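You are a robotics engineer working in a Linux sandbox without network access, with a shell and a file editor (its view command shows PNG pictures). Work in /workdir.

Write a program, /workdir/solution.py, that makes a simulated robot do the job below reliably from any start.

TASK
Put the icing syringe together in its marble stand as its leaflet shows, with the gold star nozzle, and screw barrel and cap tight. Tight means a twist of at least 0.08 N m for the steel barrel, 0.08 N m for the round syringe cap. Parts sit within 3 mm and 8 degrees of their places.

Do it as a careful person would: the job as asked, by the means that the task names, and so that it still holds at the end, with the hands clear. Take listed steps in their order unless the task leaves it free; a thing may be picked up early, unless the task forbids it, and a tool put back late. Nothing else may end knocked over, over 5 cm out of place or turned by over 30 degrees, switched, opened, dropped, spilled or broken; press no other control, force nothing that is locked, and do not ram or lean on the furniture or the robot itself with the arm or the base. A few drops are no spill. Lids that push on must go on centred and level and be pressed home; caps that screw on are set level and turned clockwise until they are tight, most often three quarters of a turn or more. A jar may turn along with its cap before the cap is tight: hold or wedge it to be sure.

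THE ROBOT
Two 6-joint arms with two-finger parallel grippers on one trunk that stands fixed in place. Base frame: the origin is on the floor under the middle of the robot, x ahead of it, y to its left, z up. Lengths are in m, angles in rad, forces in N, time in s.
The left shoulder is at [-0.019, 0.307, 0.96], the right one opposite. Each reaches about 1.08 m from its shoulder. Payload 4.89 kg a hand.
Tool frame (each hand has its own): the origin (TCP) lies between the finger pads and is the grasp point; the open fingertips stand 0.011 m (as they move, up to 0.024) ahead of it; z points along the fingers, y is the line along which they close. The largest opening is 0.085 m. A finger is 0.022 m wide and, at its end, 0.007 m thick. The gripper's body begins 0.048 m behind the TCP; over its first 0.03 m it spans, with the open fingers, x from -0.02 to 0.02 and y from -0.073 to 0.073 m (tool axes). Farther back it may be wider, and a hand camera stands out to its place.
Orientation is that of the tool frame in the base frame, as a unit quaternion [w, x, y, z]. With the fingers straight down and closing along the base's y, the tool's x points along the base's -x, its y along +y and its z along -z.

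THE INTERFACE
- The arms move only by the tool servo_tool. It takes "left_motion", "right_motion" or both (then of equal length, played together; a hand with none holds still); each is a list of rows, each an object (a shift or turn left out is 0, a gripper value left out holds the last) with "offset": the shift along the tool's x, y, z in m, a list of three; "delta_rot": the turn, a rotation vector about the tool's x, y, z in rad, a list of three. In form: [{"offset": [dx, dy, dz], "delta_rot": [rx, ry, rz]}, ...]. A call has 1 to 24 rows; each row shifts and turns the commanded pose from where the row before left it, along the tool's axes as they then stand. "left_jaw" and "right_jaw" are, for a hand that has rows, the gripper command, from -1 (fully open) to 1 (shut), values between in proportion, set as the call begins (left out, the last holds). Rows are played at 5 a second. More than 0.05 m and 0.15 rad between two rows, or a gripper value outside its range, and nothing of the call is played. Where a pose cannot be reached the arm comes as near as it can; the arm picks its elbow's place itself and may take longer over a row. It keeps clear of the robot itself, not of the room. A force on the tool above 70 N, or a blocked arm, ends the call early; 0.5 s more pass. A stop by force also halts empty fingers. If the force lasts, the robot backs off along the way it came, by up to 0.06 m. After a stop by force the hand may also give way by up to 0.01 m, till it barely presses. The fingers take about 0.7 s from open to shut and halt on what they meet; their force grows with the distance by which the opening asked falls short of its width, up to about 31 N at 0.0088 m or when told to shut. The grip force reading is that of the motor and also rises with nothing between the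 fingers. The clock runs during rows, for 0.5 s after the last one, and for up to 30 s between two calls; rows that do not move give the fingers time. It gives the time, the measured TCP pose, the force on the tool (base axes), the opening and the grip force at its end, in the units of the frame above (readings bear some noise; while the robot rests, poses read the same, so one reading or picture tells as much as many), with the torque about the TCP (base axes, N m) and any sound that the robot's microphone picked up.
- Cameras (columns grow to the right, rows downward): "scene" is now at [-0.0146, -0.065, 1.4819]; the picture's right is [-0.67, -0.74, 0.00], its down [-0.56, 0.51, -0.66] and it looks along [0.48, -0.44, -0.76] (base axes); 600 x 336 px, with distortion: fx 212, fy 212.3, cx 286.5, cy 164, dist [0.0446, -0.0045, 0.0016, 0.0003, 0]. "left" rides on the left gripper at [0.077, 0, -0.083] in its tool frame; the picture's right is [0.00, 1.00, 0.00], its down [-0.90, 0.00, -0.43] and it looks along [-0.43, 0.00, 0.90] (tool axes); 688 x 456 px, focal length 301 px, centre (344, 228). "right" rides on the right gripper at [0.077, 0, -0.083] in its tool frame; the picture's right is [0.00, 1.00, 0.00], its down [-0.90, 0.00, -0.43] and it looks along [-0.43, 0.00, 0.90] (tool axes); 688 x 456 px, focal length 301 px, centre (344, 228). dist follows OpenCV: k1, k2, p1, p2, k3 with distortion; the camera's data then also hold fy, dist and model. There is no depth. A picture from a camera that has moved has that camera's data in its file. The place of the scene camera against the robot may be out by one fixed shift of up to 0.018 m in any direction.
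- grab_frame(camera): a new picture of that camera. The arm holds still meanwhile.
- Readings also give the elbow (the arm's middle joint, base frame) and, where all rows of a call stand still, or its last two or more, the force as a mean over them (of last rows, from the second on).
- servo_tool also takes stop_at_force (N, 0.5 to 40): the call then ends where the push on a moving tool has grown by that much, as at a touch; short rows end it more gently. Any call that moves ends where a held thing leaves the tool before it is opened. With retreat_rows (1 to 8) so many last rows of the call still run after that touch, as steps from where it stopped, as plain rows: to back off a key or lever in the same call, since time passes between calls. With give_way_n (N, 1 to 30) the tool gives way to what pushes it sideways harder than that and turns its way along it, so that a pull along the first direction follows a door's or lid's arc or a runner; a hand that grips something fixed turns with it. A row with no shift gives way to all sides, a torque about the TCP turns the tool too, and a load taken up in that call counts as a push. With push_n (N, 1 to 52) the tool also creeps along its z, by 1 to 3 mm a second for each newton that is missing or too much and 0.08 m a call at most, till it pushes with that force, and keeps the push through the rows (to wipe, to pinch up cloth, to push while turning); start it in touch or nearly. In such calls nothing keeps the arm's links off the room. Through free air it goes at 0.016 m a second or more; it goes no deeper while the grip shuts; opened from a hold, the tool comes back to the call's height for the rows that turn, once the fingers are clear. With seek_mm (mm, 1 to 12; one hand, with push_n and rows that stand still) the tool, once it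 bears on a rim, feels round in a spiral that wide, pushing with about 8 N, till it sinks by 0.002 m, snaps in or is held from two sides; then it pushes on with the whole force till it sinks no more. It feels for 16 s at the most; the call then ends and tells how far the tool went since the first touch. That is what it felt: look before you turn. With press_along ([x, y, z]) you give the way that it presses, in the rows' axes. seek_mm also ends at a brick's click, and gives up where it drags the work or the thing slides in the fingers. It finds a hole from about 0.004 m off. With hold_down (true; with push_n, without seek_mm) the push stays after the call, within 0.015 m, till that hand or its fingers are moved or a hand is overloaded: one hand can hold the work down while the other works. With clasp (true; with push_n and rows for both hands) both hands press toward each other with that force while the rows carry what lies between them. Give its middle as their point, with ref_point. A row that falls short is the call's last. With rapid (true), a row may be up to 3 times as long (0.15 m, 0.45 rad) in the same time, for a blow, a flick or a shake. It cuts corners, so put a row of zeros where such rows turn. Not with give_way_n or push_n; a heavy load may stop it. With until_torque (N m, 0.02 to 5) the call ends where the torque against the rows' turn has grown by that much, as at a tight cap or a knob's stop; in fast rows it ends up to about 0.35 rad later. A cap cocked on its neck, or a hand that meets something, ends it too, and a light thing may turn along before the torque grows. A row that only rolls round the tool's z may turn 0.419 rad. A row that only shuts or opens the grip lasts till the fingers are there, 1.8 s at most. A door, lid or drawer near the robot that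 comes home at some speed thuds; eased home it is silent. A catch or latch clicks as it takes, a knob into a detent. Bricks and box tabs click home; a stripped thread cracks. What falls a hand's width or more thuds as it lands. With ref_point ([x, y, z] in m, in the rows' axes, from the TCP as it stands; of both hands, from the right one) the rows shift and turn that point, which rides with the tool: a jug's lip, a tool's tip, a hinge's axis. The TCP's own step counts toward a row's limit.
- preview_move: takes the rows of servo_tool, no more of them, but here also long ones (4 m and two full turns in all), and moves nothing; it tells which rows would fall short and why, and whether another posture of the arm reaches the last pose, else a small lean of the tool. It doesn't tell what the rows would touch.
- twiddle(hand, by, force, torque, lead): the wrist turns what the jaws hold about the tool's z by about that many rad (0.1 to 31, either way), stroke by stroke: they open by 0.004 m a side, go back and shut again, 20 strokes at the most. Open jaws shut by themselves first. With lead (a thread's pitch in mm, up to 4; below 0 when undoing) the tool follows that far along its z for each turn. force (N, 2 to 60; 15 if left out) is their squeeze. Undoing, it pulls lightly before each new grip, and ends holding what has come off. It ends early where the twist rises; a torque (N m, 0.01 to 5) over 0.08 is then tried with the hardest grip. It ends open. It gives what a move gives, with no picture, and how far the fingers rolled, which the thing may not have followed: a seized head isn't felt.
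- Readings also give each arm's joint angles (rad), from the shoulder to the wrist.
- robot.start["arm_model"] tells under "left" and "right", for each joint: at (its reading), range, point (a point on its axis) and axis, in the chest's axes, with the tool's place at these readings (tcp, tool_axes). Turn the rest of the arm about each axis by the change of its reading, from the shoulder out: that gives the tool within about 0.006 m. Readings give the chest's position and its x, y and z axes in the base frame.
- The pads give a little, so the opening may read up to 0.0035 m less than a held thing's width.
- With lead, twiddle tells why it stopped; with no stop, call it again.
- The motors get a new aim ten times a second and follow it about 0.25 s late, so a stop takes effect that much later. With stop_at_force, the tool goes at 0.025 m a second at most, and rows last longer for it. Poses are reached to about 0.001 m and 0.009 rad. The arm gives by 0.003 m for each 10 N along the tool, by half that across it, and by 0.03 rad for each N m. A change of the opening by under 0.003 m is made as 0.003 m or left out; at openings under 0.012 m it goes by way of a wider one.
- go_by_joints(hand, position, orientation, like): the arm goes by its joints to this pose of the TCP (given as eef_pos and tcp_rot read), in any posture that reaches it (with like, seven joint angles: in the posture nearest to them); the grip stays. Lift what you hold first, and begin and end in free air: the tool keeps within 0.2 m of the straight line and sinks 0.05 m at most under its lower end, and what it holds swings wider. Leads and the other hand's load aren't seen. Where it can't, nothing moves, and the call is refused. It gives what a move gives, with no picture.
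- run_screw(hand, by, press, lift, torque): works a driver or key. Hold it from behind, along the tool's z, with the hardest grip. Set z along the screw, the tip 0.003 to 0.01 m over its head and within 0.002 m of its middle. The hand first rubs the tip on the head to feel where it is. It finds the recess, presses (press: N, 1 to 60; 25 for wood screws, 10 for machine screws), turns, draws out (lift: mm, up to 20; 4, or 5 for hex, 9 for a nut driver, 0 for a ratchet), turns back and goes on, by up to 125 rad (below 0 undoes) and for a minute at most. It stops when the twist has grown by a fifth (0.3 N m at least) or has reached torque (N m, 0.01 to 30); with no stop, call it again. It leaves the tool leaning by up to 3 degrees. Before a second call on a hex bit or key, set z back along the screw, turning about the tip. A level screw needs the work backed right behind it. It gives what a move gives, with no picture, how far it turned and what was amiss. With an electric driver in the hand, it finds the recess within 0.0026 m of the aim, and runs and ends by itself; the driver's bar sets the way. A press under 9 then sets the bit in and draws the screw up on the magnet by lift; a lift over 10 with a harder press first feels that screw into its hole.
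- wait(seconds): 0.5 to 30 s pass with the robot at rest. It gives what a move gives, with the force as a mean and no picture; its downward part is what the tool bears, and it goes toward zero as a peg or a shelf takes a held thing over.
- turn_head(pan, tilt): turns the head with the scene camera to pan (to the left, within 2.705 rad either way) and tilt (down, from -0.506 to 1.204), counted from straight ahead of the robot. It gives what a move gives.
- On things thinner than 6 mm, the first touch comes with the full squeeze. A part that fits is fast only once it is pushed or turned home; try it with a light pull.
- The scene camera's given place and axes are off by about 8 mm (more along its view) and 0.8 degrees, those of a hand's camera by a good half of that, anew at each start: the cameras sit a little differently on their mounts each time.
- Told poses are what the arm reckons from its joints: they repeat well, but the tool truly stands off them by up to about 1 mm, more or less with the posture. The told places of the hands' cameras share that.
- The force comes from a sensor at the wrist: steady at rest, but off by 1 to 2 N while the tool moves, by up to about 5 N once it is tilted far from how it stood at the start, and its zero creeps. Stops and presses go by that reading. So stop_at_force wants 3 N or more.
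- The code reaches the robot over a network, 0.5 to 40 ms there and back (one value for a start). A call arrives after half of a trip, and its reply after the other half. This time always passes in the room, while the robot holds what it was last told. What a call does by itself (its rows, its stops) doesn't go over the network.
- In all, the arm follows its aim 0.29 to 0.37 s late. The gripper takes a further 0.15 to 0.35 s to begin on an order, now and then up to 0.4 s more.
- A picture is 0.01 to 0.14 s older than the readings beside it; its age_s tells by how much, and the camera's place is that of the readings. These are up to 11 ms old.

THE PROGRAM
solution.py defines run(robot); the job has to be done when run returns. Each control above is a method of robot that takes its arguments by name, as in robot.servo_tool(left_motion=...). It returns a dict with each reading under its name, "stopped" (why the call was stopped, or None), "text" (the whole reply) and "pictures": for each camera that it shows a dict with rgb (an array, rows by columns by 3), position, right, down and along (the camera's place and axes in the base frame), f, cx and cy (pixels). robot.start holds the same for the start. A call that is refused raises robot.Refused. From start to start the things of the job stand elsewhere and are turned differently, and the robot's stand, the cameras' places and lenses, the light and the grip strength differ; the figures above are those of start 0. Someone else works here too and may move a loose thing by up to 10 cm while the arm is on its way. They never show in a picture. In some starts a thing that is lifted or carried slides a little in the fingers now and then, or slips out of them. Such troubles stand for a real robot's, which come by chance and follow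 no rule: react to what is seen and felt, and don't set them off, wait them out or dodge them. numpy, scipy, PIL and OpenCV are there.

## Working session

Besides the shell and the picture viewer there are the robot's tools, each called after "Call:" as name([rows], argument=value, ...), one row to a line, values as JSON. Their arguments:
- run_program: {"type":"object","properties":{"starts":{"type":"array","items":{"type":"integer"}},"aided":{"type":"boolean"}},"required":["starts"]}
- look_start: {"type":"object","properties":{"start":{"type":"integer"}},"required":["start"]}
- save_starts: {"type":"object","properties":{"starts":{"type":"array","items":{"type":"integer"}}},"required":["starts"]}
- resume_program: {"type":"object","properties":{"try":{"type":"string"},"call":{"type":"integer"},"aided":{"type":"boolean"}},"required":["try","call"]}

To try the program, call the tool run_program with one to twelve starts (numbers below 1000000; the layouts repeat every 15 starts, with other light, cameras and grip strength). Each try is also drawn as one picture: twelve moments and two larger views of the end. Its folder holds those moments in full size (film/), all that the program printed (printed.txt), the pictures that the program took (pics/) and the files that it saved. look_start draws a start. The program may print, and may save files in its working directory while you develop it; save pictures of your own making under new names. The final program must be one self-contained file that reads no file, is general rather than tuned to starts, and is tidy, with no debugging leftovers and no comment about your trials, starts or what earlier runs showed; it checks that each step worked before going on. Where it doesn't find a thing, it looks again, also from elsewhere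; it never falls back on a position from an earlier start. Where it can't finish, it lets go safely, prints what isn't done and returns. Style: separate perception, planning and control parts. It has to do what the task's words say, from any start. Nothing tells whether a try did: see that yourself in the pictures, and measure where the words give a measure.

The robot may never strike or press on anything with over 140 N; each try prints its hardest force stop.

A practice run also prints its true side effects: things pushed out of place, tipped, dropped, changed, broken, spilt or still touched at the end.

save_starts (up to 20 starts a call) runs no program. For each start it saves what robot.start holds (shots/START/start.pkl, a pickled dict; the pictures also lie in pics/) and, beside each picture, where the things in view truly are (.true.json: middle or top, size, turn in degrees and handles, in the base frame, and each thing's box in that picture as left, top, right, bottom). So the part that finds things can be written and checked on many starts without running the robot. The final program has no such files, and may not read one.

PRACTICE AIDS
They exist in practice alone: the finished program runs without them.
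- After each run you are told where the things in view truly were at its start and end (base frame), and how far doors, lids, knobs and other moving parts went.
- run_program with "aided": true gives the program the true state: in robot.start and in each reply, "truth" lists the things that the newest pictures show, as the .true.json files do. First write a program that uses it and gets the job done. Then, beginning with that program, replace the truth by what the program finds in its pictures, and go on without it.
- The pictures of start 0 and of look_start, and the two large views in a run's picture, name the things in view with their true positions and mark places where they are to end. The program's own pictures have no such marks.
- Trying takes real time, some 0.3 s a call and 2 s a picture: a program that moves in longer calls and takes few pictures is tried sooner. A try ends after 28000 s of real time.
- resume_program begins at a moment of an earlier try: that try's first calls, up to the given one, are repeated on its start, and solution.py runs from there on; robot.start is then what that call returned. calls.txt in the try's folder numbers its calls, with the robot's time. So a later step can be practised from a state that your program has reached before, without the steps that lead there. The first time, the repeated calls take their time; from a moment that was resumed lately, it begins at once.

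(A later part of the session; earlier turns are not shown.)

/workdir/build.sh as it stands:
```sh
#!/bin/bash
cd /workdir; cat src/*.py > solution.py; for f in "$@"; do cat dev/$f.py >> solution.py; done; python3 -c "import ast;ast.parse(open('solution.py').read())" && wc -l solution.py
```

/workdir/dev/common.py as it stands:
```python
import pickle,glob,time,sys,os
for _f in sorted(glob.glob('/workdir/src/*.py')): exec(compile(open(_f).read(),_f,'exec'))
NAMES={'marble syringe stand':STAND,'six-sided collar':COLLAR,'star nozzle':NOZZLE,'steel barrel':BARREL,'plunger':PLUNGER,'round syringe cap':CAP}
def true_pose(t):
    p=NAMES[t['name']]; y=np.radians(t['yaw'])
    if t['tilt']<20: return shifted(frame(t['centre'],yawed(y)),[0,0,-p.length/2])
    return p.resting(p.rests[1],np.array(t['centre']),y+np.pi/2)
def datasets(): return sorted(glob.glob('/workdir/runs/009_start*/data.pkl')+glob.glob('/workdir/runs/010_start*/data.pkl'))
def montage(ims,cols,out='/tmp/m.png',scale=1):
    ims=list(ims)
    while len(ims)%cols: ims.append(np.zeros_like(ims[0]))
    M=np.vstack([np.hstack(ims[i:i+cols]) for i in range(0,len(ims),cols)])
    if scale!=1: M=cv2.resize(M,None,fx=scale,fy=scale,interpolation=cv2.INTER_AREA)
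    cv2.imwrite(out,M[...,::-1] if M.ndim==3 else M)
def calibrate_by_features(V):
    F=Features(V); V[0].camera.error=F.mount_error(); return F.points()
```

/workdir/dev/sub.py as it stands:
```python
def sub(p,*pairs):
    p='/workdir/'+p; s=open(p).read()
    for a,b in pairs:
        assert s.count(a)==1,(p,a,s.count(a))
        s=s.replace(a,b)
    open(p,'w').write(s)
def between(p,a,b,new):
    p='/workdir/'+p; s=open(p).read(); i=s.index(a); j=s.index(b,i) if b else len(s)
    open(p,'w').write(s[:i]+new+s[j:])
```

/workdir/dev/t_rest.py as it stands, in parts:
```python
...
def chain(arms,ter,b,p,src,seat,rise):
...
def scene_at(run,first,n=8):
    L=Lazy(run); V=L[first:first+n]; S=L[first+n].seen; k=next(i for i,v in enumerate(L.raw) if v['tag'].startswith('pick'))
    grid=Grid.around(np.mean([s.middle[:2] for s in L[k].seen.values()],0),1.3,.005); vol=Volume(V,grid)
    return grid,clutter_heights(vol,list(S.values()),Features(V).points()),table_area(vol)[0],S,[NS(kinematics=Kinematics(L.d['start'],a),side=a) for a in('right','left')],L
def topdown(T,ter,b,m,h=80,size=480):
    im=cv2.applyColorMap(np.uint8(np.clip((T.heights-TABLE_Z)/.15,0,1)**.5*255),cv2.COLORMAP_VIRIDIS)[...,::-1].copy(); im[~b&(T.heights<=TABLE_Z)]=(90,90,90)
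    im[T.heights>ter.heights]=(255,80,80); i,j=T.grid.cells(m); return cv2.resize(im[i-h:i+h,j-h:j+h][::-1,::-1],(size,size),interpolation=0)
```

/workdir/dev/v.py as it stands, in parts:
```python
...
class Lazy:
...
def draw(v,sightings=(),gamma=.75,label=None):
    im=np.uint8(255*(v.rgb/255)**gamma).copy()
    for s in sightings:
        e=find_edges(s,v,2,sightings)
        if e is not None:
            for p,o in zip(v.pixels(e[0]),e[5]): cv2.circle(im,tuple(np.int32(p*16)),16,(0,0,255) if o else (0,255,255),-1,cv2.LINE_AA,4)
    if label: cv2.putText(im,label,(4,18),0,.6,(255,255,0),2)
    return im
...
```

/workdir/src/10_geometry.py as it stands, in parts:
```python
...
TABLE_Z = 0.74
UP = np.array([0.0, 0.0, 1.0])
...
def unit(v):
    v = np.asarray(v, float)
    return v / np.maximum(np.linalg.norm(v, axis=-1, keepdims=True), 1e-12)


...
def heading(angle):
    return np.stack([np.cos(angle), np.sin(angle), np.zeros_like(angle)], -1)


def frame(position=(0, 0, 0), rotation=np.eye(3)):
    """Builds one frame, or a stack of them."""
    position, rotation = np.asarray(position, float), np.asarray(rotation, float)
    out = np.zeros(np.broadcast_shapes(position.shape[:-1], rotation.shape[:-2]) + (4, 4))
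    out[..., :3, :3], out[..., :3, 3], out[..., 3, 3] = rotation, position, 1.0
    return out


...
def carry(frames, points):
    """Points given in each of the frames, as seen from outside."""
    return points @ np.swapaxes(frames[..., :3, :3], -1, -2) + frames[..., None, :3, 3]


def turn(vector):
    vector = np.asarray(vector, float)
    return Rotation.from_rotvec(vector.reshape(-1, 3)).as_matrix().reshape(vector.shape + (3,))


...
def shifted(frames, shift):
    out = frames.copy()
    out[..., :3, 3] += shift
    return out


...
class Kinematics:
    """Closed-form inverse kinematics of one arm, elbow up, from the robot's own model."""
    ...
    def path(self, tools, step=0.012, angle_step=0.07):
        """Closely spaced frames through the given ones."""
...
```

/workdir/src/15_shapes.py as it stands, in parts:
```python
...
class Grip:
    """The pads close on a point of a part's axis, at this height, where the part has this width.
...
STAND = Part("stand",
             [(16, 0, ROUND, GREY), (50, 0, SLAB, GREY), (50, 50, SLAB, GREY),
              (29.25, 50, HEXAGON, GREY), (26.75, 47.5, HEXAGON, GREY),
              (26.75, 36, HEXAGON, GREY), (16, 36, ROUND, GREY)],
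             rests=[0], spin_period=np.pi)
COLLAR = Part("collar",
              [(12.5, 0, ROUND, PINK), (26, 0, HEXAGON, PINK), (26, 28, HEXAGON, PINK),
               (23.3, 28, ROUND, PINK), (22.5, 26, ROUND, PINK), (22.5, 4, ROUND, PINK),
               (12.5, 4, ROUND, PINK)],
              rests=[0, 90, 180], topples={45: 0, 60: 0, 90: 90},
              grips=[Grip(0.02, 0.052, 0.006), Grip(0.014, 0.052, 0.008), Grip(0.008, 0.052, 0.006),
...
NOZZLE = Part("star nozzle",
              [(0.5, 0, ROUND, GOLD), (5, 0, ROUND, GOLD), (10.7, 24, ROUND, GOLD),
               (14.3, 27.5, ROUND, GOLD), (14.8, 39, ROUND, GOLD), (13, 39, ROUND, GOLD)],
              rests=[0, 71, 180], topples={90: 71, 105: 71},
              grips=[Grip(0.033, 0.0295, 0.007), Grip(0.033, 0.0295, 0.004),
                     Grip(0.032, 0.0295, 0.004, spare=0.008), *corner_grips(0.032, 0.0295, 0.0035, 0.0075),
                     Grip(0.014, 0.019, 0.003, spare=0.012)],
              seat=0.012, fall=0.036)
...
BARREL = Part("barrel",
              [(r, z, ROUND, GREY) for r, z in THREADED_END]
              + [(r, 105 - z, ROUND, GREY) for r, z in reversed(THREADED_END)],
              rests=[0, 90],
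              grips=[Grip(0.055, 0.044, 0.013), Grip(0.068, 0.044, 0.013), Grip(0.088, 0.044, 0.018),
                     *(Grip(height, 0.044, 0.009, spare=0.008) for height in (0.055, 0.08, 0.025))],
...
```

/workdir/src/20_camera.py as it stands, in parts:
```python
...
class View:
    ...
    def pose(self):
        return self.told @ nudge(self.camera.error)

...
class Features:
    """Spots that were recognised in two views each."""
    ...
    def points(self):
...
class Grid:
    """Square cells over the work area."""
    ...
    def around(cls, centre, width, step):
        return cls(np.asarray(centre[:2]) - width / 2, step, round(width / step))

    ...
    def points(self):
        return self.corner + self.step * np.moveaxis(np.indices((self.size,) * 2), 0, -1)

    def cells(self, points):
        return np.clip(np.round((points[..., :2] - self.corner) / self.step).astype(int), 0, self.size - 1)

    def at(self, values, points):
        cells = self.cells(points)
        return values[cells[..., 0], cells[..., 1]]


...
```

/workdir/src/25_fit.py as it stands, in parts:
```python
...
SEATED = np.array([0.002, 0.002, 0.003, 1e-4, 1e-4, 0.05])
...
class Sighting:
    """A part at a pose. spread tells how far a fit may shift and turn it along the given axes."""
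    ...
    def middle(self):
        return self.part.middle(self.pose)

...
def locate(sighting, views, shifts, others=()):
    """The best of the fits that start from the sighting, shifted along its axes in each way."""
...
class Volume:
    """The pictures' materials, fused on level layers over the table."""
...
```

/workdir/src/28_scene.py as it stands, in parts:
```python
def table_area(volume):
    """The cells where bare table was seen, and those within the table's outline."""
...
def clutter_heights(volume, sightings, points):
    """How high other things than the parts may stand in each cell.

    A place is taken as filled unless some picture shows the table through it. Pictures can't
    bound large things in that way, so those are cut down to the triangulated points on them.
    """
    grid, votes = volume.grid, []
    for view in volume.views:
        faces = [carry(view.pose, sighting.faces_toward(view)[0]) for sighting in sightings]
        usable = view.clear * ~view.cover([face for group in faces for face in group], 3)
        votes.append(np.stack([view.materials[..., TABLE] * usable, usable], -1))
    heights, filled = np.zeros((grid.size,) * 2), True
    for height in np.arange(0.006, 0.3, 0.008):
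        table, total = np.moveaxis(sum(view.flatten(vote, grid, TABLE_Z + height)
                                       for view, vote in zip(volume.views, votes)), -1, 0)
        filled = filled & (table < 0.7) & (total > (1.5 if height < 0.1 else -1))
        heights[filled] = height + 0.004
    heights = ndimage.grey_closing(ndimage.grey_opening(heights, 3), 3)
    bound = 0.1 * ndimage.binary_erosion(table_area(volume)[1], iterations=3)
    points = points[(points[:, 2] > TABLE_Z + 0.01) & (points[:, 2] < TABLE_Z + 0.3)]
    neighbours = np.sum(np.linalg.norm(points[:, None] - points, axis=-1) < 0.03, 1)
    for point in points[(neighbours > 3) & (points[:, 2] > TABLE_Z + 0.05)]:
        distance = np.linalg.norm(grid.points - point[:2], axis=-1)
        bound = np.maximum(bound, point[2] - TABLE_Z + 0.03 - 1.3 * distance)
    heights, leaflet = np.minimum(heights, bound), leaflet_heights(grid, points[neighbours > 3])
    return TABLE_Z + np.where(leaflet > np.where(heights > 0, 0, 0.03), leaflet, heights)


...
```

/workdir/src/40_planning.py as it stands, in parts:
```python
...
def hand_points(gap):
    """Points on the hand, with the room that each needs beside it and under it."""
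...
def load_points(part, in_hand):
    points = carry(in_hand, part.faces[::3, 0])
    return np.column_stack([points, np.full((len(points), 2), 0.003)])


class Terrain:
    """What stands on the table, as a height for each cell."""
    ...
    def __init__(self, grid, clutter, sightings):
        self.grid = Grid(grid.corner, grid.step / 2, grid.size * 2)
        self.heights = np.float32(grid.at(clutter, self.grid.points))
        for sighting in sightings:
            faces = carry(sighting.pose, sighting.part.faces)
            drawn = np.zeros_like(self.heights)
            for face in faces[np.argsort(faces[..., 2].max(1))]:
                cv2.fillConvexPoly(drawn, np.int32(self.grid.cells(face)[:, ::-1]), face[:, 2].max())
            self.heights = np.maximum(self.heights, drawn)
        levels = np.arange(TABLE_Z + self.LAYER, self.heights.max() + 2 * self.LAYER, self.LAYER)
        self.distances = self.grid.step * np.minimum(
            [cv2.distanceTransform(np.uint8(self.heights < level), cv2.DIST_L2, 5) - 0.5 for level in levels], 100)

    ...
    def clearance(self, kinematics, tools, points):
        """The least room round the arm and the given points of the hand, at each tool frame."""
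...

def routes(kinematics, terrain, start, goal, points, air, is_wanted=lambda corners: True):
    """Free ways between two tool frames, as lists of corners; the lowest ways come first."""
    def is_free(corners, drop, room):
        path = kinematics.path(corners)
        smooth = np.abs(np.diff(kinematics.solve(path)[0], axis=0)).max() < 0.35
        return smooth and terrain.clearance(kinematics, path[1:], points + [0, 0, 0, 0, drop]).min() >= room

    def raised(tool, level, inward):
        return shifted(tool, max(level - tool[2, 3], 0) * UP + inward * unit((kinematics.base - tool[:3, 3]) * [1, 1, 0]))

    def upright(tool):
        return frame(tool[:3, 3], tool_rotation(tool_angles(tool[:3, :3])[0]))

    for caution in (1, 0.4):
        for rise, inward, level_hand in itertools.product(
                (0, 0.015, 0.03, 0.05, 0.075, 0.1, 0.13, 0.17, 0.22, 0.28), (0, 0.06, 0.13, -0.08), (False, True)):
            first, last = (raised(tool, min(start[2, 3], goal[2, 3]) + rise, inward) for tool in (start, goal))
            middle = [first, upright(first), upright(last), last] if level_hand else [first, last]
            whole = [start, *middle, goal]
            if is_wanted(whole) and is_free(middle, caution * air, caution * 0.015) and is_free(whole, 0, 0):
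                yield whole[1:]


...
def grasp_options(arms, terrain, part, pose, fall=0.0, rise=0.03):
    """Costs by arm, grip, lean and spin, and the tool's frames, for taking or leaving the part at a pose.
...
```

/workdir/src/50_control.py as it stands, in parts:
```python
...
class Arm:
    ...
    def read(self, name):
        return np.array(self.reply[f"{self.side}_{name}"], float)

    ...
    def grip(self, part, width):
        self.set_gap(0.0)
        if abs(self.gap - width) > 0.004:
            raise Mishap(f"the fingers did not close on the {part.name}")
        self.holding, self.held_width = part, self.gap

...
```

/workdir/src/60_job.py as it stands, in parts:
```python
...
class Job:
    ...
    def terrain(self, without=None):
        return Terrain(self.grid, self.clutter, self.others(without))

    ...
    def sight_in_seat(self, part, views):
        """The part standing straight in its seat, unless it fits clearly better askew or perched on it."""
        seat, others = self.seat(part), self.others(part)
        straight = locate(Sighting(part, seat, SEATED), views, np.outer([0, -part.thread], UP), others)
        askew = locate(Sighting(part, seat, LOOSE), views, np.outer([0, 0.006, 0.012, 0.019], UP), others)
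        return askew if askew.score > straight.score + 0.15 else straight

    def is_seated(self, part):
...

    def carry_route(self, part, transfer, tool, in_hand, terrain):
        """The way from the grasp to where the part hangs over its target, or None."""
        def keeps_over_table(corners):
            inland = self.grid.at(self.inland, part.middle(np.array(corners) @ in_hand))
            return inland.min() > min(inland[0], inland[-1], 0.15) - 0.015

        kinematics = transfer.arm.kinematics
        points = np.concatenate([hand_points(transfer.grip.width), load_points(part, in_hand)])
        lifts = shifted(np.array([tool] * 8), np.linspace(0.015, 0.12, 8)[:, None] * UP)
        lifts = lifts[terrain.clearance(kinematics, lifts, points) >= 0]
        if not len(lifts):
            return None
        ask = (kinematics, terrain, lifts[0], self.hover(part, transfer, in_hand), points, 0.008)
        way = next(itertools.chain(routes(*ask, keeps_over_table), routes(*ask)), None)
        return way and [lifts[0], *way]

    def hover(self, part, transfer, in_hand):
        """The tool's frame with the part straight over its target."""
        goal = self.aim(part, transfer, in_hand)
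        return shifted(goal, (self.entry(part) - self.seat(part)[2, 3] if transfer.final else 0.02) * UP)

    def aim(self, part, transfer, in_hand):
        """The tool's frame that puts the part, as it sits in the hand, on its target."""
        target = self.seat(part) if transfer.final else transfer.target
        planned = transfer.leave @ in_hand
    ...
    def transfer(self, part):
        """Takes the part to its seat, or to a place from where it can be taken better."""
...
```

```bash
cd /workdir && cat > /tmp/t.py <<'EOF'
import sys; sys.argv=['x','-']
exec(open('dev/t_rest.py').read())
ims=[]
for first in(1,24):
    grid,H,bare,S0,arms,L=scene_at('021_start56',first,8) if first>1 else (None,)*6
    if first==1:
        L=Lazy('021_start56'); V=L[1:9]; S=L[11].seen; grid=Grid.around(np.mean([s.middle[:2] for s in S.values()],0),1.3,.005); vol=Volume(V,grid); H=clutter_heights(vol,list(S.values()),Features(V).points()); bare=table_area(vol)[0]
        arms=[NS(kinematics=Kinematics(L.d['start'],a),side=a) for a in('right','left')]
    S=L[34].seen; p=BARREL; ter=Terrain(grid,H,[s for q,s in S.items() if q is not p]); T=Terrain(grid,H,S.values()); b=grid.at(bare,ter.grid.points)
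    print(first,[grasp_options([a],ter,p,S[p].pose)[0].min((0,2,3)).round(1) for a in arms],chain(arms,ter,b,p,S[p].pose,S[STAND].pose@frame(p.seat*UP),.031))
    ims.append(topdown(T,ter,b,S[p].middle,90,400))
L=Lazy('021_start57'); ims+=[cv2.resize(draw(L[i])[130:400,210:480],(400,400)) for i in(33,44)]
montage(ims,4,scale=.8)
EOF
python3 /tmp/t.py; grep "TRANSFER barrel" runs/021_start56/log.txt runs/016_start41/log.txt
```

```text
1 [array([1.1, 1.1, 1.3, 2. , 2.1, 2.2]), array([2.3, inf, inf, 2.9, inf, 2.5])] -15>75g1
24 [array([0. , 0.3, 0.7, 0.9, 1.2, 1.5]), array([1. , inf, inf, 1.9, inf, 2. ])] -15>75g1
runs/021_start56/log.txt: 219.4 TRANSFER barrel right g1 final [-25.5, -0.0, -15.0] [-23.3, 0.0, 75.0]
runs/016_start41/log.txt: 212.0 TRANSFER barrel right True [-25.3, -0.0, -15.0] [37.2, 0.0, 75.0]
```

View /tmp/m.png

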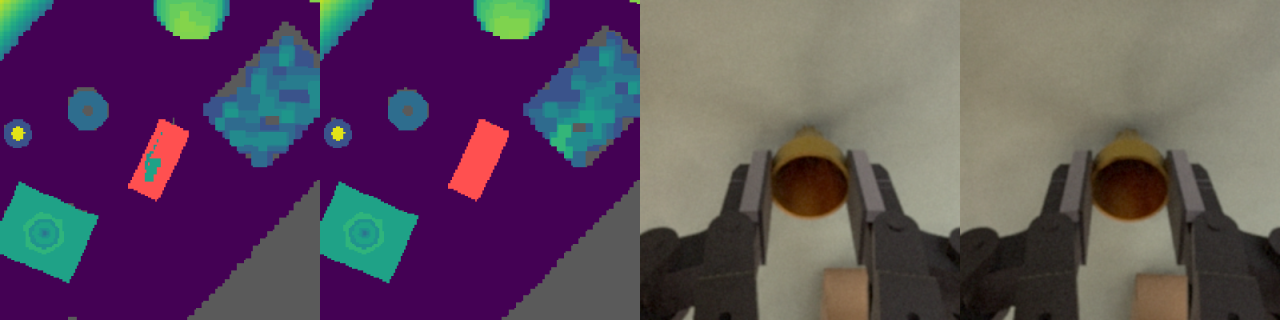

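```bash
cd /workdir && cat > /tmp/e.py <<'EOF'
exec(open('dev/sub.py').read())
sub('src/28_scene.py',
("""    heights = ndimage.grey_closing(""","""    for sighting in sightings:
        body, footprint = carry(sighting.pose, sighting.part.centres), np.zeros(heights.shape, np.uint8)
        cv2.fillConvexPoly(footprint, cv2.convexHull(np.int32(grid.cells(body)[:, ::-1])), 1)
        heights[footprint > 0] = np.minimum(heights[footprint > 0], max(body[:, 2].min() - TABLE_Z - 0.003, 0))
    heights = ndimage.grey_closing("""))
sub('src/15_shapes.py',
("grips=[Grip(0.033, 0.0295, 0.007), Grip(0.033, 0.0295, 0.004),","grips=[Grip(0.033, 0.0295, 0.012), Grip(0.033, 0.0295, 0.006),"),
("                     Grip(0.014, 0.019, 0.003, spare=0.012)],","                     Grip(0.014, 0.019, 0.003, spare=0.012), Grip(0.005, 0.014, 0.004, spare=0.012)],"))
between('src/60_job.py',"    def carry_route(","    def hover(",'''    def carry_route(self, part, transfer, tool, in_hand, terrain):
        """The way from the grasp to where the part hangs over its target, or None.

        The part stays over the table and rises on the way, so that it would not fall far.
        """
        def keeps_over_table(corners):
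            inland = self.grid.at(self.inland, part.middle(np.array(corners) @ in_hand))
            return inland.min() > min(inland[0], inland[-1], 0.15) - 0.015

        kinematics, over = transfer.arm.kinematics, self.hover(part, transfer, in_hand)
        points = np.concatenate([hand_points(transfer.grip.width), load_points(part, in_hand)])
        lifts = shifted(np.array([tool] * 8), np.linspace(0.015, 0.12, 8)[:, None] * UP)
        lifts = lifts[terrain.clearance(kinematics, lifts, points) >= 0]
        if not len(lifts):
            return None
        back = (part.middle(tool @ in_hand) - part.middle(over @ in_hand)) * [1, 1, 0]
        gate = shifted(over, min(0.07, np.linalg.norm(back)) * unit(back))
        is_level_free = terrain.clearance(kinematics, kinematics.path([gate, over]), points).min() > 0.01
        for goal, is_wanted in [(gate, keeps_over_table)] * int(is_level_free) + [(over, keeps_over_table), (over, len)]:
            for way in routes(kinematics, terrain, lifts[0], goal, points, 0.008, is_wanted):
                return [lifts[0], *way, over]
        return None

''')
sub('src/60_job.py',("(over, len)]","(over, None)]"))
sub('src/40_planning.py',("is_wanted=lambda corners: True","is_wanted=None"),
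("            if is_wanted(whole) and is_free(middle, caution * air, caution * 0.015) and is_free(whole, 0, 0):\n",
 "            if is_wanted and not is_wanted(whole):\n                continue\n            if is_free(middle, caution * air, caution * 0.015) and is_free(whole, 0, 0):\n"))
EOF
python3 /tmp/e.py; ./build.sh debug stress; grep -n "corner is corners" src/50_control.py; cat > /tmp/t.py <<'EOF'
import sys; sys.argv=['x','-']
exec(open('dev/t_rest.py').read())
grid,H,bare,S,arms,L=scene_at('021_start55',int(os.environ['I']),8)
p=NOZZLE; ter=Terrain(grid,H,[s for q,s in S.items() if q is not p]); b=grid.at(bare,ter.grid.points)
print(S[p].middle,np.degrees(S[p].tilt),chain(arms,ter,b,p,S[p].pose,S[STAND].pose@frame(p.seat*UP),.064))
EOF
python3 dev/idx.py 021_start55; I=31 python3 /tmp/t.py
```

```text
1953 solution.py
92:            if max(difference(last, corner)) > 0.002 or corner is corners[-1]:
| 0 find_work  7 | 1 survey  12 | 11 pick collar 62 | 14 survey  88 | 22 pick collar 132 | 25 transfer collar 145 | 26 inspect collar 158 | 28 pick star nozzle 172 | 31 survey  196 | 61 look_closer star nozzle 351 | 64 survey  375 
[ 0.78255259 -0.04006954  0.77137224] 0.001069236882455184 NONE
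```

```bash
cd /workdir && awk '$1>185' runs/021_start55/log.txt | grep -E "identify [0-9]|inseat|closer" | cut -c1-110; python3 dev/v.py 021_start55 61 62 34 36 -s .7
```

```text
 214.4 inseat star nozzle 8 0.65 off [-2.6, 5.2, -0.1] tilt 0.00 err [1.6, -0.1, -27.6] 180
 214.4 identify 8 | zle 0.65 t0 [1.6, -0.1, -27.6] T180 | rel 0.72 t89 [0.6, 0.5, -0.1] T90 | ger 0.78 t0 [0.3
 256.3 inseat star nozzle 8 0.69 off [-3.2, 5.6, 1.4] tilt 0.00 err [0.9, 0.3, -26.1] 180
 256.3 identify 8 | zle 0.69 t0 [0.9, 0.3, -26.1] T180 | rel 0.72 t90 [0.7, 0.5, -0.1] T90 | ger 0.77 t0 [0.3,
 293.7 inseat star nozzle 7 0.67 off [-3.1, 5.5, 1.3] tilt 0.00 err [1.1, 0.2, -26.2] 180
 293.7 identify 7 | zle 0.67 t0 [1.1, 0.2, -26.2] T180 | rel 0.71 t90 [0.8, 0.5, -0.1] T90 | ger 0.77 t0 [0.4,
 329.4 inseat star nozzle 7 0.67 off [-3.3, 5.7, 1.8] tilt 0.00 err [0.7, 0.3, -25.7] 180
 329.4 identify 7 | zle 0.67 t177L [-0.2, 1.3, -1.4] T180 | rel 0.72 t89 [0.8, 0.5, -0.1] T90 | ger 0.76 t0 [0
 359.6 closer star nozzle 0.63 t177 [0.8, 1.3, 0.7] 180
 393.5 inseat star nozzle 8 0.70 off [-3.3, 5.7, 1.4] tilt 0.00 err [0.7, 0.4, -26.1] 180
 393.5 identify 8 | zle 0.70 t0 [0.7, 0.4, -26.1] T180 | rel 0.68 t89 [0.6, 0.6, -0.1] T90 | ger 0.76 t0 [0.3,
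 430.5 inseat star nozzle 7 0.70 off [-3.0, 5.5, 1.1] tilt 0.00 err [1.1, 0.1, -26.4] 180
 430.5 identify 7 | zle 0.70 t0 [1.1, 0.1, -26.4] T180 | rel 0.71 t89 [0.7, 0.5, -0.1] T90 | ger 0.76 t0 [0.4,
```

View /tmp/m.png

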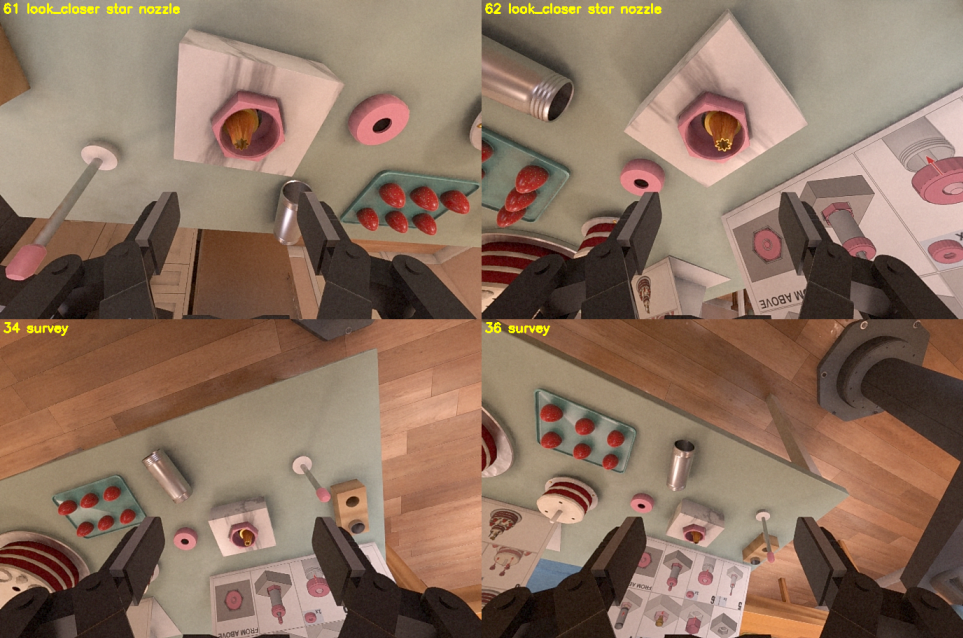

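```bash
cd /workdir && cat > /tmp/t.py <<'EOF'
import sys; __name__='x'
exec(open('dev/v.py').read())
def test(V,S,tag):
    seat=frame([*S[COLLAR].middle[:2],TABLE_Z+NOZZLE.seat],S[STAND].pose[:3,:3]); O=[s for p,s in S.items() if p is not NOZZLE]
    a=locate(Sighting(NOZZLE,seat,SEATED),V,[[0,0,0]],O)
    fl=seat@frame((.028+.039)*UP,turn([np.pi,0,0]))
    b=locate(Sighting(NOZZLE,fl,SEATED),V,[[0,0,0],*(.006*heading(np.arange(0,6.2,1.05)))],O)
    return '%s %.2f/%.2f'%(tag,a.score,b.score)
L=Lazy('021_start55'); print(test(L[61:64],L[61].seen,'flipped close'),test(L[61:63],L[61].seen,'2'),test(L[31:39],L[39].seen,'survey'),test(L[39:47],L[39].seen,'survey'))
o=[]
for f in sorted(glob.glob('runs/01[69]*/views.pkl')+glob.glob('runs/02*/views.pkl')):
    L=Lazy(f); I=[i for i,v in enumerate(L.raw) if v['tag']=='inspect star nozzle'][-2:]
    if I:
        o.append(test([L[i] for i in I],L[I[0]].seen,''))
        J=[i for i,v in enumerate(L.raw) if v['tag']=='survey ' and i>I[-1] and not any(w['tag']=='inspect barrel' for w in L.raw[:i])][:7]
        if len(J)==7: o[-1]+=test([L[i] for i in J],L[J[0]].seen,' (S')+')'
print(*o)
EOF
python3 /tmp/t.py
```

```text
flipped close 0.51/0.58 2 0.45/0.69 survey 0.65/0.68 survey 0.69/0.66
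 0.57/0.58  0.65/0.51 (S 0.61/0.55)  0.72/0.54  0.60/0.50  0.65/0.60  0.67/0.55  0.69/0.51  0.64/0.51  0.75/0.54  0.63/0.52 (S 0.61/0.52)  0.65/0.49 (S 0.58/0.45)  0.72/0.54 (S 0.65/0.52)  0.73/0.54 (S 0.68/0.59)  0.61/0.53 (S 0.57/0.49)  0.67/0.49  0.64/0.51 (S 0.06/0.04)  0.62/0.46 (S 0.54/0.45)  0.66/0.52 (S 0.68/0.48)  0.64/0.47 (S 0.58/0.49)  0.65/0.53 (S 0.58/0.53)  0.62/0.60  0.61/0.52 (S 0.55/0.43)  0.69/0.49 (S 0.66/0.55)  0.56/0.52  0.60/0.46 (S 0.57/0.45)
```

```bash
cd /workdir && grep -h inseat runs/016*/log.txt runs/019*/log.txt runs/02*/log.txt | python3 -c "
import sys,re,numpy as np
R={}
for l in sys.stdin:
    m=re.search(r'inseat (.*) 2 ([\d.]+) off (\[.*?\]) tilt ([\d.]+)',l)
    if m: R.setdefault(m.group(1),[]).append([float(m.group(2)),np.hypot(*eval(m.group(3))[:2]),eval(m.group(3))[2],float(m.group(4))])
for k,v in R.items(): v=np.array(v); print(k,len(v),'min',v.min(0).round(2),'max',v.max(0).round(2))
"; cat > /tmp/e.py <<'EOF'
exec(open('dev/sub.py').read())
sub('src/60_job.py',
("""        return askew if askew.score > straight.score + 0.15 else straight
""","""        best = askew if askew.score > straight.score + 0.15 else straight
        best.score -= 50 * max(np.linalg.norm((best.middle - part.middle(seat))[:2]) - 0.003, 0)
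        return best
"""))
EOF
python3 /tmp/e.py; ./build.sh debug stress; cat > /tmp/t.py <<'EOF'
import sys; sys.argv=['x','-']
exec(open('dev/t_rest.py').read())
L=Lazy('021_start55'); S=L[64].seen; V=L[54:61]; grid=Grid.around([.72,-.08],1.3,.005); vol=Volume(V,grid); H=clutter_heights(vol,list(S.values()),Features(V).points()); bare=table_area(vol)[0]
arms=[NS(kinematics=Kinematics(L.d['start'],a),side=a) for a in('right','left')]
p=NOZZLE; ter=Terrain(grid,H,[s for q,s in S.items() if q is not p]); b=grid.at(bare,ter.grid.points)
print(S[p].middle,np.degrees(S[p].tilt),chain(arms,ter,b,p,S[p].pose,S[STAND].pose@frame(p.seat*UP),.064))
EOF
python3 /tmp/t.py
```

```text
collar 28 min [ 0.74  0.1  -1.    0.  ] max [0.87 0.95 0.7  0.  ]
star nozzle 25 min [0.56 0.2  0.1  0.  ] max [0.75 1.22 2.1  0.  ]
barrel 40 min [ 0.57  0.14 -5.2   0.  ] max [0.73 1.22 1.2  0.  ]
plunger 19 min [ 0.77  0.22 -0.6   0.  ] max [0.92 1.33 1.3  0.  ]
cap 35 min [ 0.8  0.1 -4.8  0. ] max [0.93 0.71 1.3  0.  ]
1955 solution.py
[ 0.78178195 -0.03871333  0.79969946] 177.21695790934504 27>-45g6T105/41>-30g1
```

```bash
cd /workdir && ./build.sh debug
```

```text
1937 solution.py
```

Call:
run_program(starts=[60,61,62,63,64,65,66,67,68,69], aided=true)

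```text
start 60: the program ran to its end; ended at 766 s after 396 calls; force stops 0; side effects: none; picture: runs/022_start60/film.png
truly, at the start (base frame, m): marble syringe stand middle [0.597, -0.551, 0.765], turned -5.0 degrees; six-sided collar middle [0.568, -0.368, 0.754], turned 111.0 degrees; star nozzle middle [0.455, -0.335, 0.759], turned 81.0 degrees; plunger middle [0.737, -0.519, 0.809], turned -121.0 degrees; steel barrel middle [0.509, -0.447, 0.762], turned -180.0 degrees; round syringe cap middle [0.699, -0.665, 0.749], turned -60.0 degrees; hulled strawberry middle [0.515, -0.771, 0.761], turned -90.0 degrees; hulled strawberry middle [0.575, -0.771, 0.761], turned 120.0 degrees; hulled strawberry middle [0.515, -0.825, 0.761], turned -20.0 degrees; hulled strawberry middle [0.575, -0.825, 0.761], turned -170.0 degrees; strawberry plate middle [0.545, -0.825, 0.744], turned -90.0 degrees; hulled strawberry middle [0.515, -0.879, 0.761], turned 50.0 degrees; hulled strawberry middle [0.575, -0.879, 0.761], turned -100.0 degrees; small red velvet cake middle [0.72, -0.835, 0.787], turned -90.0 degrees
truly, at the end (base frame, m): marble syringe stand middle [0.597, -0.551, 0.765], turned -5.0 degrees; six-sided collar middle [0.597, -0.551, 0.79], turned 112.0 degrees; star nozzle middle [0.597, -0.55, 0.771], turned 70.0 degrees; plunger middle [0.597, -0.55, 0.86], turned -127.0 degrees; steel barrel middle [0.597, -0.551, 0.833], turned -169.0 degrees; round syringe cap middle [0.597, -0.551, 0.881], turned -155.0 degrees; hulled strawberry middle [0.575, -0.771, 0.761], turned 120.0 degrees; hulled strawberry middle [0.515, -0.771, 0.761], turned -90.0 degrees; plain nozzle middle [0.735, -0.31, 0.767], turned -90.0 degrees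; nozzle block middle [0.705, -0.31, 0.758], turned -90.0 degrees; icing syringe leaflet middle [0.948, -0.524, 0.873], turned -75.0 degrees; small red velvet cake middle [0.72, -0.835, 0.787], turned -90.0 degrees; hulled strawberry middle [0.515, -0.825, 0.761], turned -20.0 degrees; strawberry plate middle [0.545, -0.825, 0.744], turned -90.0 degrees; hulled strawberry middle [0.515, -0.879, 0.761], turned 50.0 degrees
Looking again: the collar is no longer where it was.
Looking again: the stand is no longer where it was.
Looking again: the barrel slipped out of the fingers.
The syringe is assembled; barrel and cap are tight.

start 61: the program ran to its end; ended at 464 s after 248 calls; force stops 0; side effects: none; picture: runs/022_start61/film.png
truly, at the start (base frame, m): marble syringe stand middle [0.865, -0.089, 0.765], turned -70.0 degrees; six-sided collar middle [0.708, -0.323, 0.754], turned 32.0 degrees; star nozzle middle [0.774, 0.085, 0.759], turned 133.0 degrees; plunger middle [0.796, -0.276, 0.809], turned -147.0 degrees; steel barrel middle [0.581, -0.091, 0.762], turned 179.0 degrees; round syringe cap middle [0.647, -0.173, 0.749], turned 137.0 degrees; plain nozzle middle [0.668, 0.088, 0.767], turned -45.0 degrees; nozzle block middle [0.647, 0.067, 0.758], turned -45.0 degrees; icing syringe leaflet middle [0.978, 0.09, 0.873], turned -43.0 degrees
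truly, at the end (base frame, m): marble syringe stand middle [0.865, -0.089, 0.765], turned -70.0 degrees; six-sided collar middle [0.865, -0.089, 0.79], turned 47.0 degrees; star nozzle middle [0.866, -0.089, 0.771], turned 117.0 degrees; plunger middle [0.865, -0.089, 0.86], turned -141.0 degrees; steel barrel middle [0.865, -0.089, 0.833], turned 32.0 degrees; round syringe cap middle [0.865, -0.089, 0.881], turned -56.0 degrees; icing syringe leaflet middle [0.978, 0.09, 0.873], turned -43.0 degrees; plain nozzle middle [0.668, 0.088, 0.767], turned -45.0 degrees; nozzle block middle [0.647, 0.067, 0.758], turned -45.0 degrees; hulled strawberry middle [0.881, -0.351, 0.761], turned 165.0 degrees; small red velvet cake middle [1.029, -0.293, 0.787], turned -45.0 degrees
The syringe is assembled; barrel and cap are tight.

start 62: the program ran to its end; ended at 508 s after 250 calls; force stops 0; side effects: none; picture: runs/022_start62/film.png
truly, at the start (base frame, m): marble syringe stand middle [0.676, 0.025, 0.765], turned 132.0 degrees; six-sided collar middle [0.535, 0.097, 0.754], turned 128.0 degrees; star nozzle middle [0.681, 0.261, 0.759], turned -81.0 degrees; plunger middle [0.866, 0.042, 0.809], turned -31.0 degrees; steel barrel middle [0.85, -0.078, 0.762], turned 37.0 degrees; round syringe cap middle [0.497, -0.016, 0.749], turned -143.0 degrees; plain nozzle middle [0.633, 0.194, 0.767], turned -45.0 degrees; nozzle block middle [0.612, 0.173, 0.758], turned -45.0 degrees; hulled strawberry middle [0.803, -0.287, 0.761], turned -45.0 degrees; hulled strawberry middle [0.846, -0.245, 0.761], turned 165.0 degrees; hulled strawberry middle [0.841, -0.325, 0.761], turned 25.0 degrees; icing syringe leaflet middle [0.903, 0.25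, 0.873], turned -48.0 degrees; hulled strawberry middle [0.884, -0.283, 0.761], turned -125.0 degrees; strawberry plate middle [0.863, -0.304, 0.744], turned -45.0 degrees; hulled strawberry middle [0.88, -0.363, 0.761], turned 95.0 degrees
truly, at the end (base frame, m): marble syringe stand middle [0.676, 0.025, 0.765], turned 132.0 degrees; six-sided collar middle [0.676, 0.025, 0.79], turned 69.0 degrees; star nozzle middle [0.676, 0.025, 0.771], turned -110.0 degrees; plunger middle [0.676, 0.025, 0.86], turned -48.0 degrees; steel barrel middle [0.676, 0.025, 0.833], turned 113.0 degrees; round syringe cap middle [0.676, 0.025, 0.881], turned 29.0 degrees; plain nozzle middle [0.633, 0.194, 0.767], turned -45.0 degrees; nozzle block middle [0.612, 0.173, 0.758], turned -45.0 degrees; icing syringe leaflet middle [0.903, 0.25, 0.873], turned -48.0 degrees; hulled strawberry middle [0.846, -0.245, 0.761], turned 165.0 degrees; hulled strawberry middle [0.803, -0.287, 0.761], turned -45.0 degrees
The syringe is assembled; barrel and cap are tight.

start 63: the program ran to its end; ended at 532 s after 285 calls; force stops 0; side effects: none; picture: runs/022_start63/film.png
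truly, at the start (base frame, m): marble syringe stand middle [0.654, -0.516, 0.765], turned -94.0 degrees; six-sided collar middle [0.515, -0.518, 0.754], turned -11.0 degrees; star nozzle middle [0.515, -0.378, 0.759], turned 64.0 degrees; plunger middle [0.779, -0.626, 0.809], turned 44.0 degrees; steel barrel middle [0.78, -0.473, 0.762], turned -60.0 degrees; round syringe cap middle [0.505, -0.63, 0.749], turned 165.0 degrees
truly, at the end (base frame, m): marble syringe stand middle [0.609, -0.59, 0.765], turned -100.0 degrees; six-sided collar middle [0.609, -0.59, 0.79], turned 17.0 degrees; star nozzle middle [0.61, -0.59, 0.771], turned 47.0 degrees; plunger middle [0.609, -0.59, 0.86], turned 38.0 degrees; steel barrel middle [0.609, -0.59, 0.833], turned 77.0 degrees; round syringe cap middle [0.609, -0.59, 0.881], turned -25.0 degrees; hulled strawberry middle [0.575, -0.821, 0.761], turned 120.0 degrees; plain nozzle middle [0.735, -0.36, 0.767], turned -90.0 degrees; hulled strawberry middle [0.515, -0.821, 0.761], turned -90.0 degrees; nozzle block middle [0.705, -0.36, 0.758], turned -90.0 degrees; icing syringe leaflet middle [0.946, -0.535, 0.873], turned -90.0 degrees; small red velvet cake middle [0.72, -0.885, 0.787], turned -90.0 degrees; hulled strawberry middle [0.515, -0.875, 0.761], turned -20.0 degrees; strawberry plate middle [0.545, -0.875, 0.744], turned -90.0 degrees
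Looking again: the stand is no longer where it was.
The syringe is assembled; barrel and cap are tight.

start 64: the program ran to its end; ended at 523 s after 287 calls; force stops 0; side effects: none; picture: runs/022_start64/film.png
truly, at the start (base frame, m): marble syringe stand middle [0.81, -0.008, 0.765], turned -36.0 degrees; six-sided collar middle [0.617, 0.063, 0.754], turned -87.0 degrees; star nozzle middle [0.774, 0.154, 0.759], turned -35.0 degrees; plunger middle [0.884, 0.07, 0.809], turned -75.0 degrees; steel barrel middle [0.547, -0.027, 0.762], turned 106.0 degrees; round syringe cap middle [0.877, -0.108, 0.749], turned 112.0 degrees; plain nozzle middle [0.704, 0.194, 0.767], turned -45.0 degrees; nozzle block middle [0.682, 0.173, 0.758], turned -45.0 degrees; hulled strawberry middle [0.874, -0.287, 0.761], turned -45.0 degrees; icing syringe leaflet middle [0.97, 0.205, 0.873], turned -43.0 degrees
truly, at the end (base frame, m): marble syringe stand middle [0.809, -0.008, 0.765], turned -36.0 degrees; six-sided collar middle [0.809, -0.008, 0.79], turned -99.0 degrees; star nozzle middle [0.809, -0.008, 0.771], turned -37.0 degrees; plunger middle [0.809, -0.008, 0.86], turned -88.0 degrees; steel barrel middle [0.809, -0.008, 0.833], turned -141.0 degrees; round syringe cap middle [0.809, -0.008, 0.881], turned -71.0 degrees; plain nozzle middle [0.704, 0.194, 0.767], turned -45.0 degrees; icing syringe leaflet middle [0.97, 0.205, 0.873], turned -43.0 degrees; nozzle block middle [0.682, 0.173, 0.758], turned -45.0 degrees; hulled strawberry middle [0.916, -0.245, 0.761], turned 165.0 degrees; hulled strawberry middle [0.874, -0.287, 0.761], turned -45.0 degrees; small red velvet cake middle [1.064, -0.187, 0.787], turned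 -45.0 degrees; hulled strawberry middle [0.955, -0.283, 0.761], turned -125.0 degrees
Looking again: the barrel is no longer where it was.
The syringe is assembled; barrel and cap are tight.

start 65: the program ran to its end; ended at 510 s after 269 calls; force stops 0; side effects: none; picture: runs/022_start65/film.png
truly, at the start (base frame, m): marble syringe stand middle [0.567, -0.481, 0.765], turned 175.0 degrees; six-sided collar middle [0.429, -0.379, 0.754], turned 151.0 degrees; star nozzle middle [0.535, -0.374, 0.759], turned -85.0 degrees; plunger middle [0.72, -0.669, 0.809], turned 23.0 degrees; steel barrel middle [0.423, -0.559, 0.762], turned -61.0 degrees; round syringe cap middle [0.52, -0.635, 0.749], turned 180.0 degrees; nozzle block middle [0.655, -0.36, 0.758], turned -90.0 degrees; plain nozzle middle [0.685, -0.36, 0.767], turned -90.0 degrees
truly, at the end (base frame, m): marble syringe stand middle [0.567, -0.481, 0.765], turned 175.0 degrees; six-sided collar middle [0.567, -0.481, 0.79], turned 172.0 degrees; star nozzle middle [0.567, -0.481, 0.771], turned -146.0 degrees; plunger middle [0.567, -0.481, 0.86], turned 32.0 degrees; steel barrel middle [0.567, -0.481, 0.833], turned -52.0 degrees; round syringe cap middle [0.567, -0.481, 0.881], turned -5.0 degrees; plain nozzle middle [0.685, -0.36, 0.767], turned -90.0 degrees; nozzle block middle [0.655, -0.36, 0.758], turned -90.0 degrees; icing syringe leaflet middle [0.894, -0.563, 0.873], turned -91.0 degrees; hulled strawberry middle [0.525, -0.821, 0.761], turned 120.0 degrees
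Looking again: the cap is no longer where it was.
The syringe is assembled; barrel and cap are tight.

start 66: the program ran to its end; ended at 444 s after 240 calls; force stops 0; side effects: none; picture: runs/022_start66/film.png
truly, at the start (base frame, m): marble syringe stand middle [0.784, 0.032, 0.765], turned 148.0 degrees; six-sided collar middle [0.612, 0.021, 0.754], turned 41.0 degrees; star nozzle middle [0.737, 0.135, 0.759], turned 131.0 degrees; plunger middle [0.902, -0.177, 0.809], turned -169.0 degrees; steel barrel middle [0.668, -0.073, 0.762], turned -6.0 degrees; round syringe cap middle [0.503, 0.033, 0.749], turned 11.0 degrees; plain nozzle middle [0.668, 0.159, 0.767], turned -45.0 degrees; nozzle block middle [0.647, 0.138, 0.758], turned -45.0 degrees; icing syringe leaflet middle [0.928, 0.178, 0.873], turned -41.0 degrees; hulled strawberry middle [0.839, -0.322, 0.761], turned -45.0 degrees; hulled strawberry middle [0.881, -0.28, 0.761], turned 165.0 degrees
truly, at the end (base frame, m): marble syringe stand middle [0.784, 0.032, 0.765], turned 148.0 degrees; six-sided collar middle [0.784, 0.032, 0.79], turned 24.0 degrees; star nozzle middle [0.784, 0.031, 0.771], turned 168.0 degrees; plunger middle [0.784, 0.032, 0.86], turned -162.0 degrees; steel barrel middle [0.784, 0.032, 0.833], turned -4.0 degrees; round syringe cap middle [0.784, 0.032, 0.881], turned -172.0 degrees; plain nozzle middle [0.668, 0.159, 0.767], turned -45.0 degrees; nozzle block middle [0.647, 0.138, 0.758], turned -45.0 degrees; icing syringe leaflet middle [0.928, 0.178, 0.873], turned -41.0 degrees; hulled strawberry middle [0.881, -0.28, 0.761], turned 165.0 degrees
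The syringe is assembled; barrel and cap are tight.

start 67: the program ran to its end; ended at 417 s after 233 calls; force stops 0; side effects: none; picture: runs/022_start67/film.png
truly, at the start (base frame, m): marble syringe stand middle [0.846, -0.17, 0.765], turned 114.0 degrees; six-sided collar middle [0.618, -0.01, 0.754], turned -71.0 degrees; star nozzle middle [0.611, 0.107, 0.759], turned 128.0 degrees; plunger middle [0.871, -0.005, 0.809], turned -96.0 degrees; steel barrel middle [0.85, 0.133, 0.762], turned 125.0 degrees; round syringe cap middle [0.742, -0.056, 0.749], turned 120.0 degrees; plain nozzle middle [0.739, 0.159, 0.767], turned -45.0 degrees; nozzle block middle [0.718, 0.138, 0.758], turned -45.0 degrees; hulled strawberry middle [0.909, -0.322, 0.761], turned -45.0 degrees; hulled strawberry middle [0.952, -0.28, 0.761], turned 165.0 degrees
truly, at the end (base frame, m): marble syringe stand middle [0.846, -0.171, 0.765], turned 114.0 degrees; six-sided collar middle [0.846, -0.171, 0.79], turned -68.0 degrees; star nozzle middle [0.846, -0.171, 0.771], turned 110.0 degrees; plunger middle [0.846, -0.171, 0.86], turned -101.0 degrees; steel barrel middle [0.846, -0.171, 0.833], turned 111.0 degrees; round syringe cap middle [0.846, -0.171, 0.881], turned -72.0 degrees; hulled strawberry middle [0.952, -0.28, 0.761], turned 165.0 degrees; hulled strawberry middle [0.909, -0.322, 0.761], turned -45.0 degrees; hulled strawberry middle [0.99, -0.318, 0.761], turned -125.0 degrees; hulled strawberry middle [0.948, -0.361, 0.761], turned 25.0 degrees; small red velvet cake middle [1.1, -0.223, 0.787], turned -45.0 degrees; strawberry plate middle [0.969, -0.339, 0.744], turned -45.0 degrees; hulled strawberry middle [1.028,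 -0.356, 0.761], turned -55.0 degrees; hulled strawberry middle [0.986, -0.399, 0.761], turned 95.0 degrees; plain nozzle middle [0.739, 0.159, 0.767], turned -45.0 degrees; nozzle block middle [0.718, 0.138, 0.758], turned -45.0 degrees
The syringe is assembled; barrel and cap are tight.

start 68: the program ran to its end; ended at 492 s after 251 calls; force stops 0; side effects: none; picture: runs/022_start68/film.png
truly, at the start (base frame, m): marble syringe stand middle [0.755, -0.04, 0.765], turned 133.0 degrees; six-sided collar middle [0.631, -0.017, 0.754], turned -138.0 degrees; star nozzle middle [0.863, -0.164, 0.759], turned 135.0 degrees; plunger middle [0.854, 0.122, 0.809], turned -117.0 degrees; steel barrel middle [0.71, -0.177, 0.762], turned 110.0 degrees; round syringe cap middle [0.91, -0.086, 0.749], turned 81.0 degrees; plain nozzle middle [0.704, 0.124, 0.767], turned -45.0 degrees; nozzle block middle [0.682, 0.103, 0.758], turned -45.0 degrees; icing syringe leaflet middle [0.996, 0.183, 0.873], turned -43.0 degrees; hulled strawberry middle [0.874, -0.357, 0.761], turned -45.0 degrees; hulled strawberry middle [0.912, -0.396, 0.761], turned 25.0 degrees; hulled strawberry middle [0.917, -0.315, 0.761], turned 165.0 degrees
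truly, at the end (base frame, m): marble syringe stand middle [0.755, -0.04, 0.765], turned 133.0 degrees; six-sided collar middle [0.755, -0.04, 0.79], turned -110.0 degrees; star nozzle middle [0.755, -0.04, 0.771], turned 129.0 degrees; plunger middle [0.756, -0.039, 0.86], turned -98.0 degrees; steel barrel middle [0.755, -0.04, 0.833], turned 115.0 degrees; round syringe cap middle [0.755, -0.04, 0.881], turned -153.0 degrees; plain nozzle middle [0.704, 0.124, 0.767], turned -45.0 degrees; nozzle block middle [0.682, 0.103, 0.758], turned -45.0 degrees; icing syringe leaflet middle [0.996, 0.183, 0.873], turned -43.0 degrees; hulled strawberry middle [0.917, -0.315, 0.761], turned 165.0 degrees; hulled strawberry middle [0.874, -0.357, 0.761], turned -45.0 degrees
The syringe is assembled; barrel and cap are tight.

start 69: the program ran to its end; ended at 435 s after 237 calls; force stops 0; side effects: none; picture: runs/022_start69/film.png
truly, at the start (base frame, m): marble syringe stand middle [0.833, -0.052, 0.765], turned -64.0 degrees; six-sided collar middle [0.67, -0.248, 0.754], turned -69.0 degrees; star nozzle middle [0.838, -0.224, 0.759], turned 60.0 degrees; plunger middle [0.783, -0.185, 0.809], turned -113.0 degrees; steel barrel middle [0.755, -0.334, 0.762], turned -81.0 degrees; round syringe cap middle [0.575, -0.088, 0.749], turned -111.0 degrees; plain nozzle middle [0.704, 0.053, 0.767], turned -45.0 degrees; nozzle block middle [0.682, 0.032, 0.758], turned -45.0 degrees; hulled strawberry middle [0.874, -0.428, 0.761], turned -45.0 degrees; hulled strawberry middle [0.917, -0.386, 0.761], turned 165.0 degrees; hulled strawberry middle [0.912, -0.466, 0.761], turned 25.0 degrees; icing syringe leaflet middle [1.007, 0.073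, 0.873], turned -46.0 degrees; strawberry plate middle [0.934, -0.445, 0.744], turned -45.0 degrees; hulled strawberry middle [0.955, -0.424, 0.761], turned -125.0 degrees
truly, at the end (base frame, m): marble syringe stand middle [0.833, -0.052, 0.765], turned -64.0 degrees; six-sided collar middle [0.833, -0.052, 0.79], turned -67.0 degrees; star nozzle middle [0.834, -0.052, 0.771], turned 17.0 degrees; plunger middle [0.833, -0.052, 0.86], turned -109.0 degrees; steel barrel middle [0.833, -0.052, 0.833], turned -8.0 degrees; round syringe cap middle [0.833, -0.052, 0.881], turned 63.0 degrees; plain nozzle middle [0.704, 0.053, 0.767], turned -45.0 degrees; nozzle block middle [0.682, 0.032, 0.758], turned -45.0 degrees; icing syringe leaflet middle [1.007, 0.073, 0.873], turned -46.0 degrees
The syringe is assembled; barrel and cap are tight.
```

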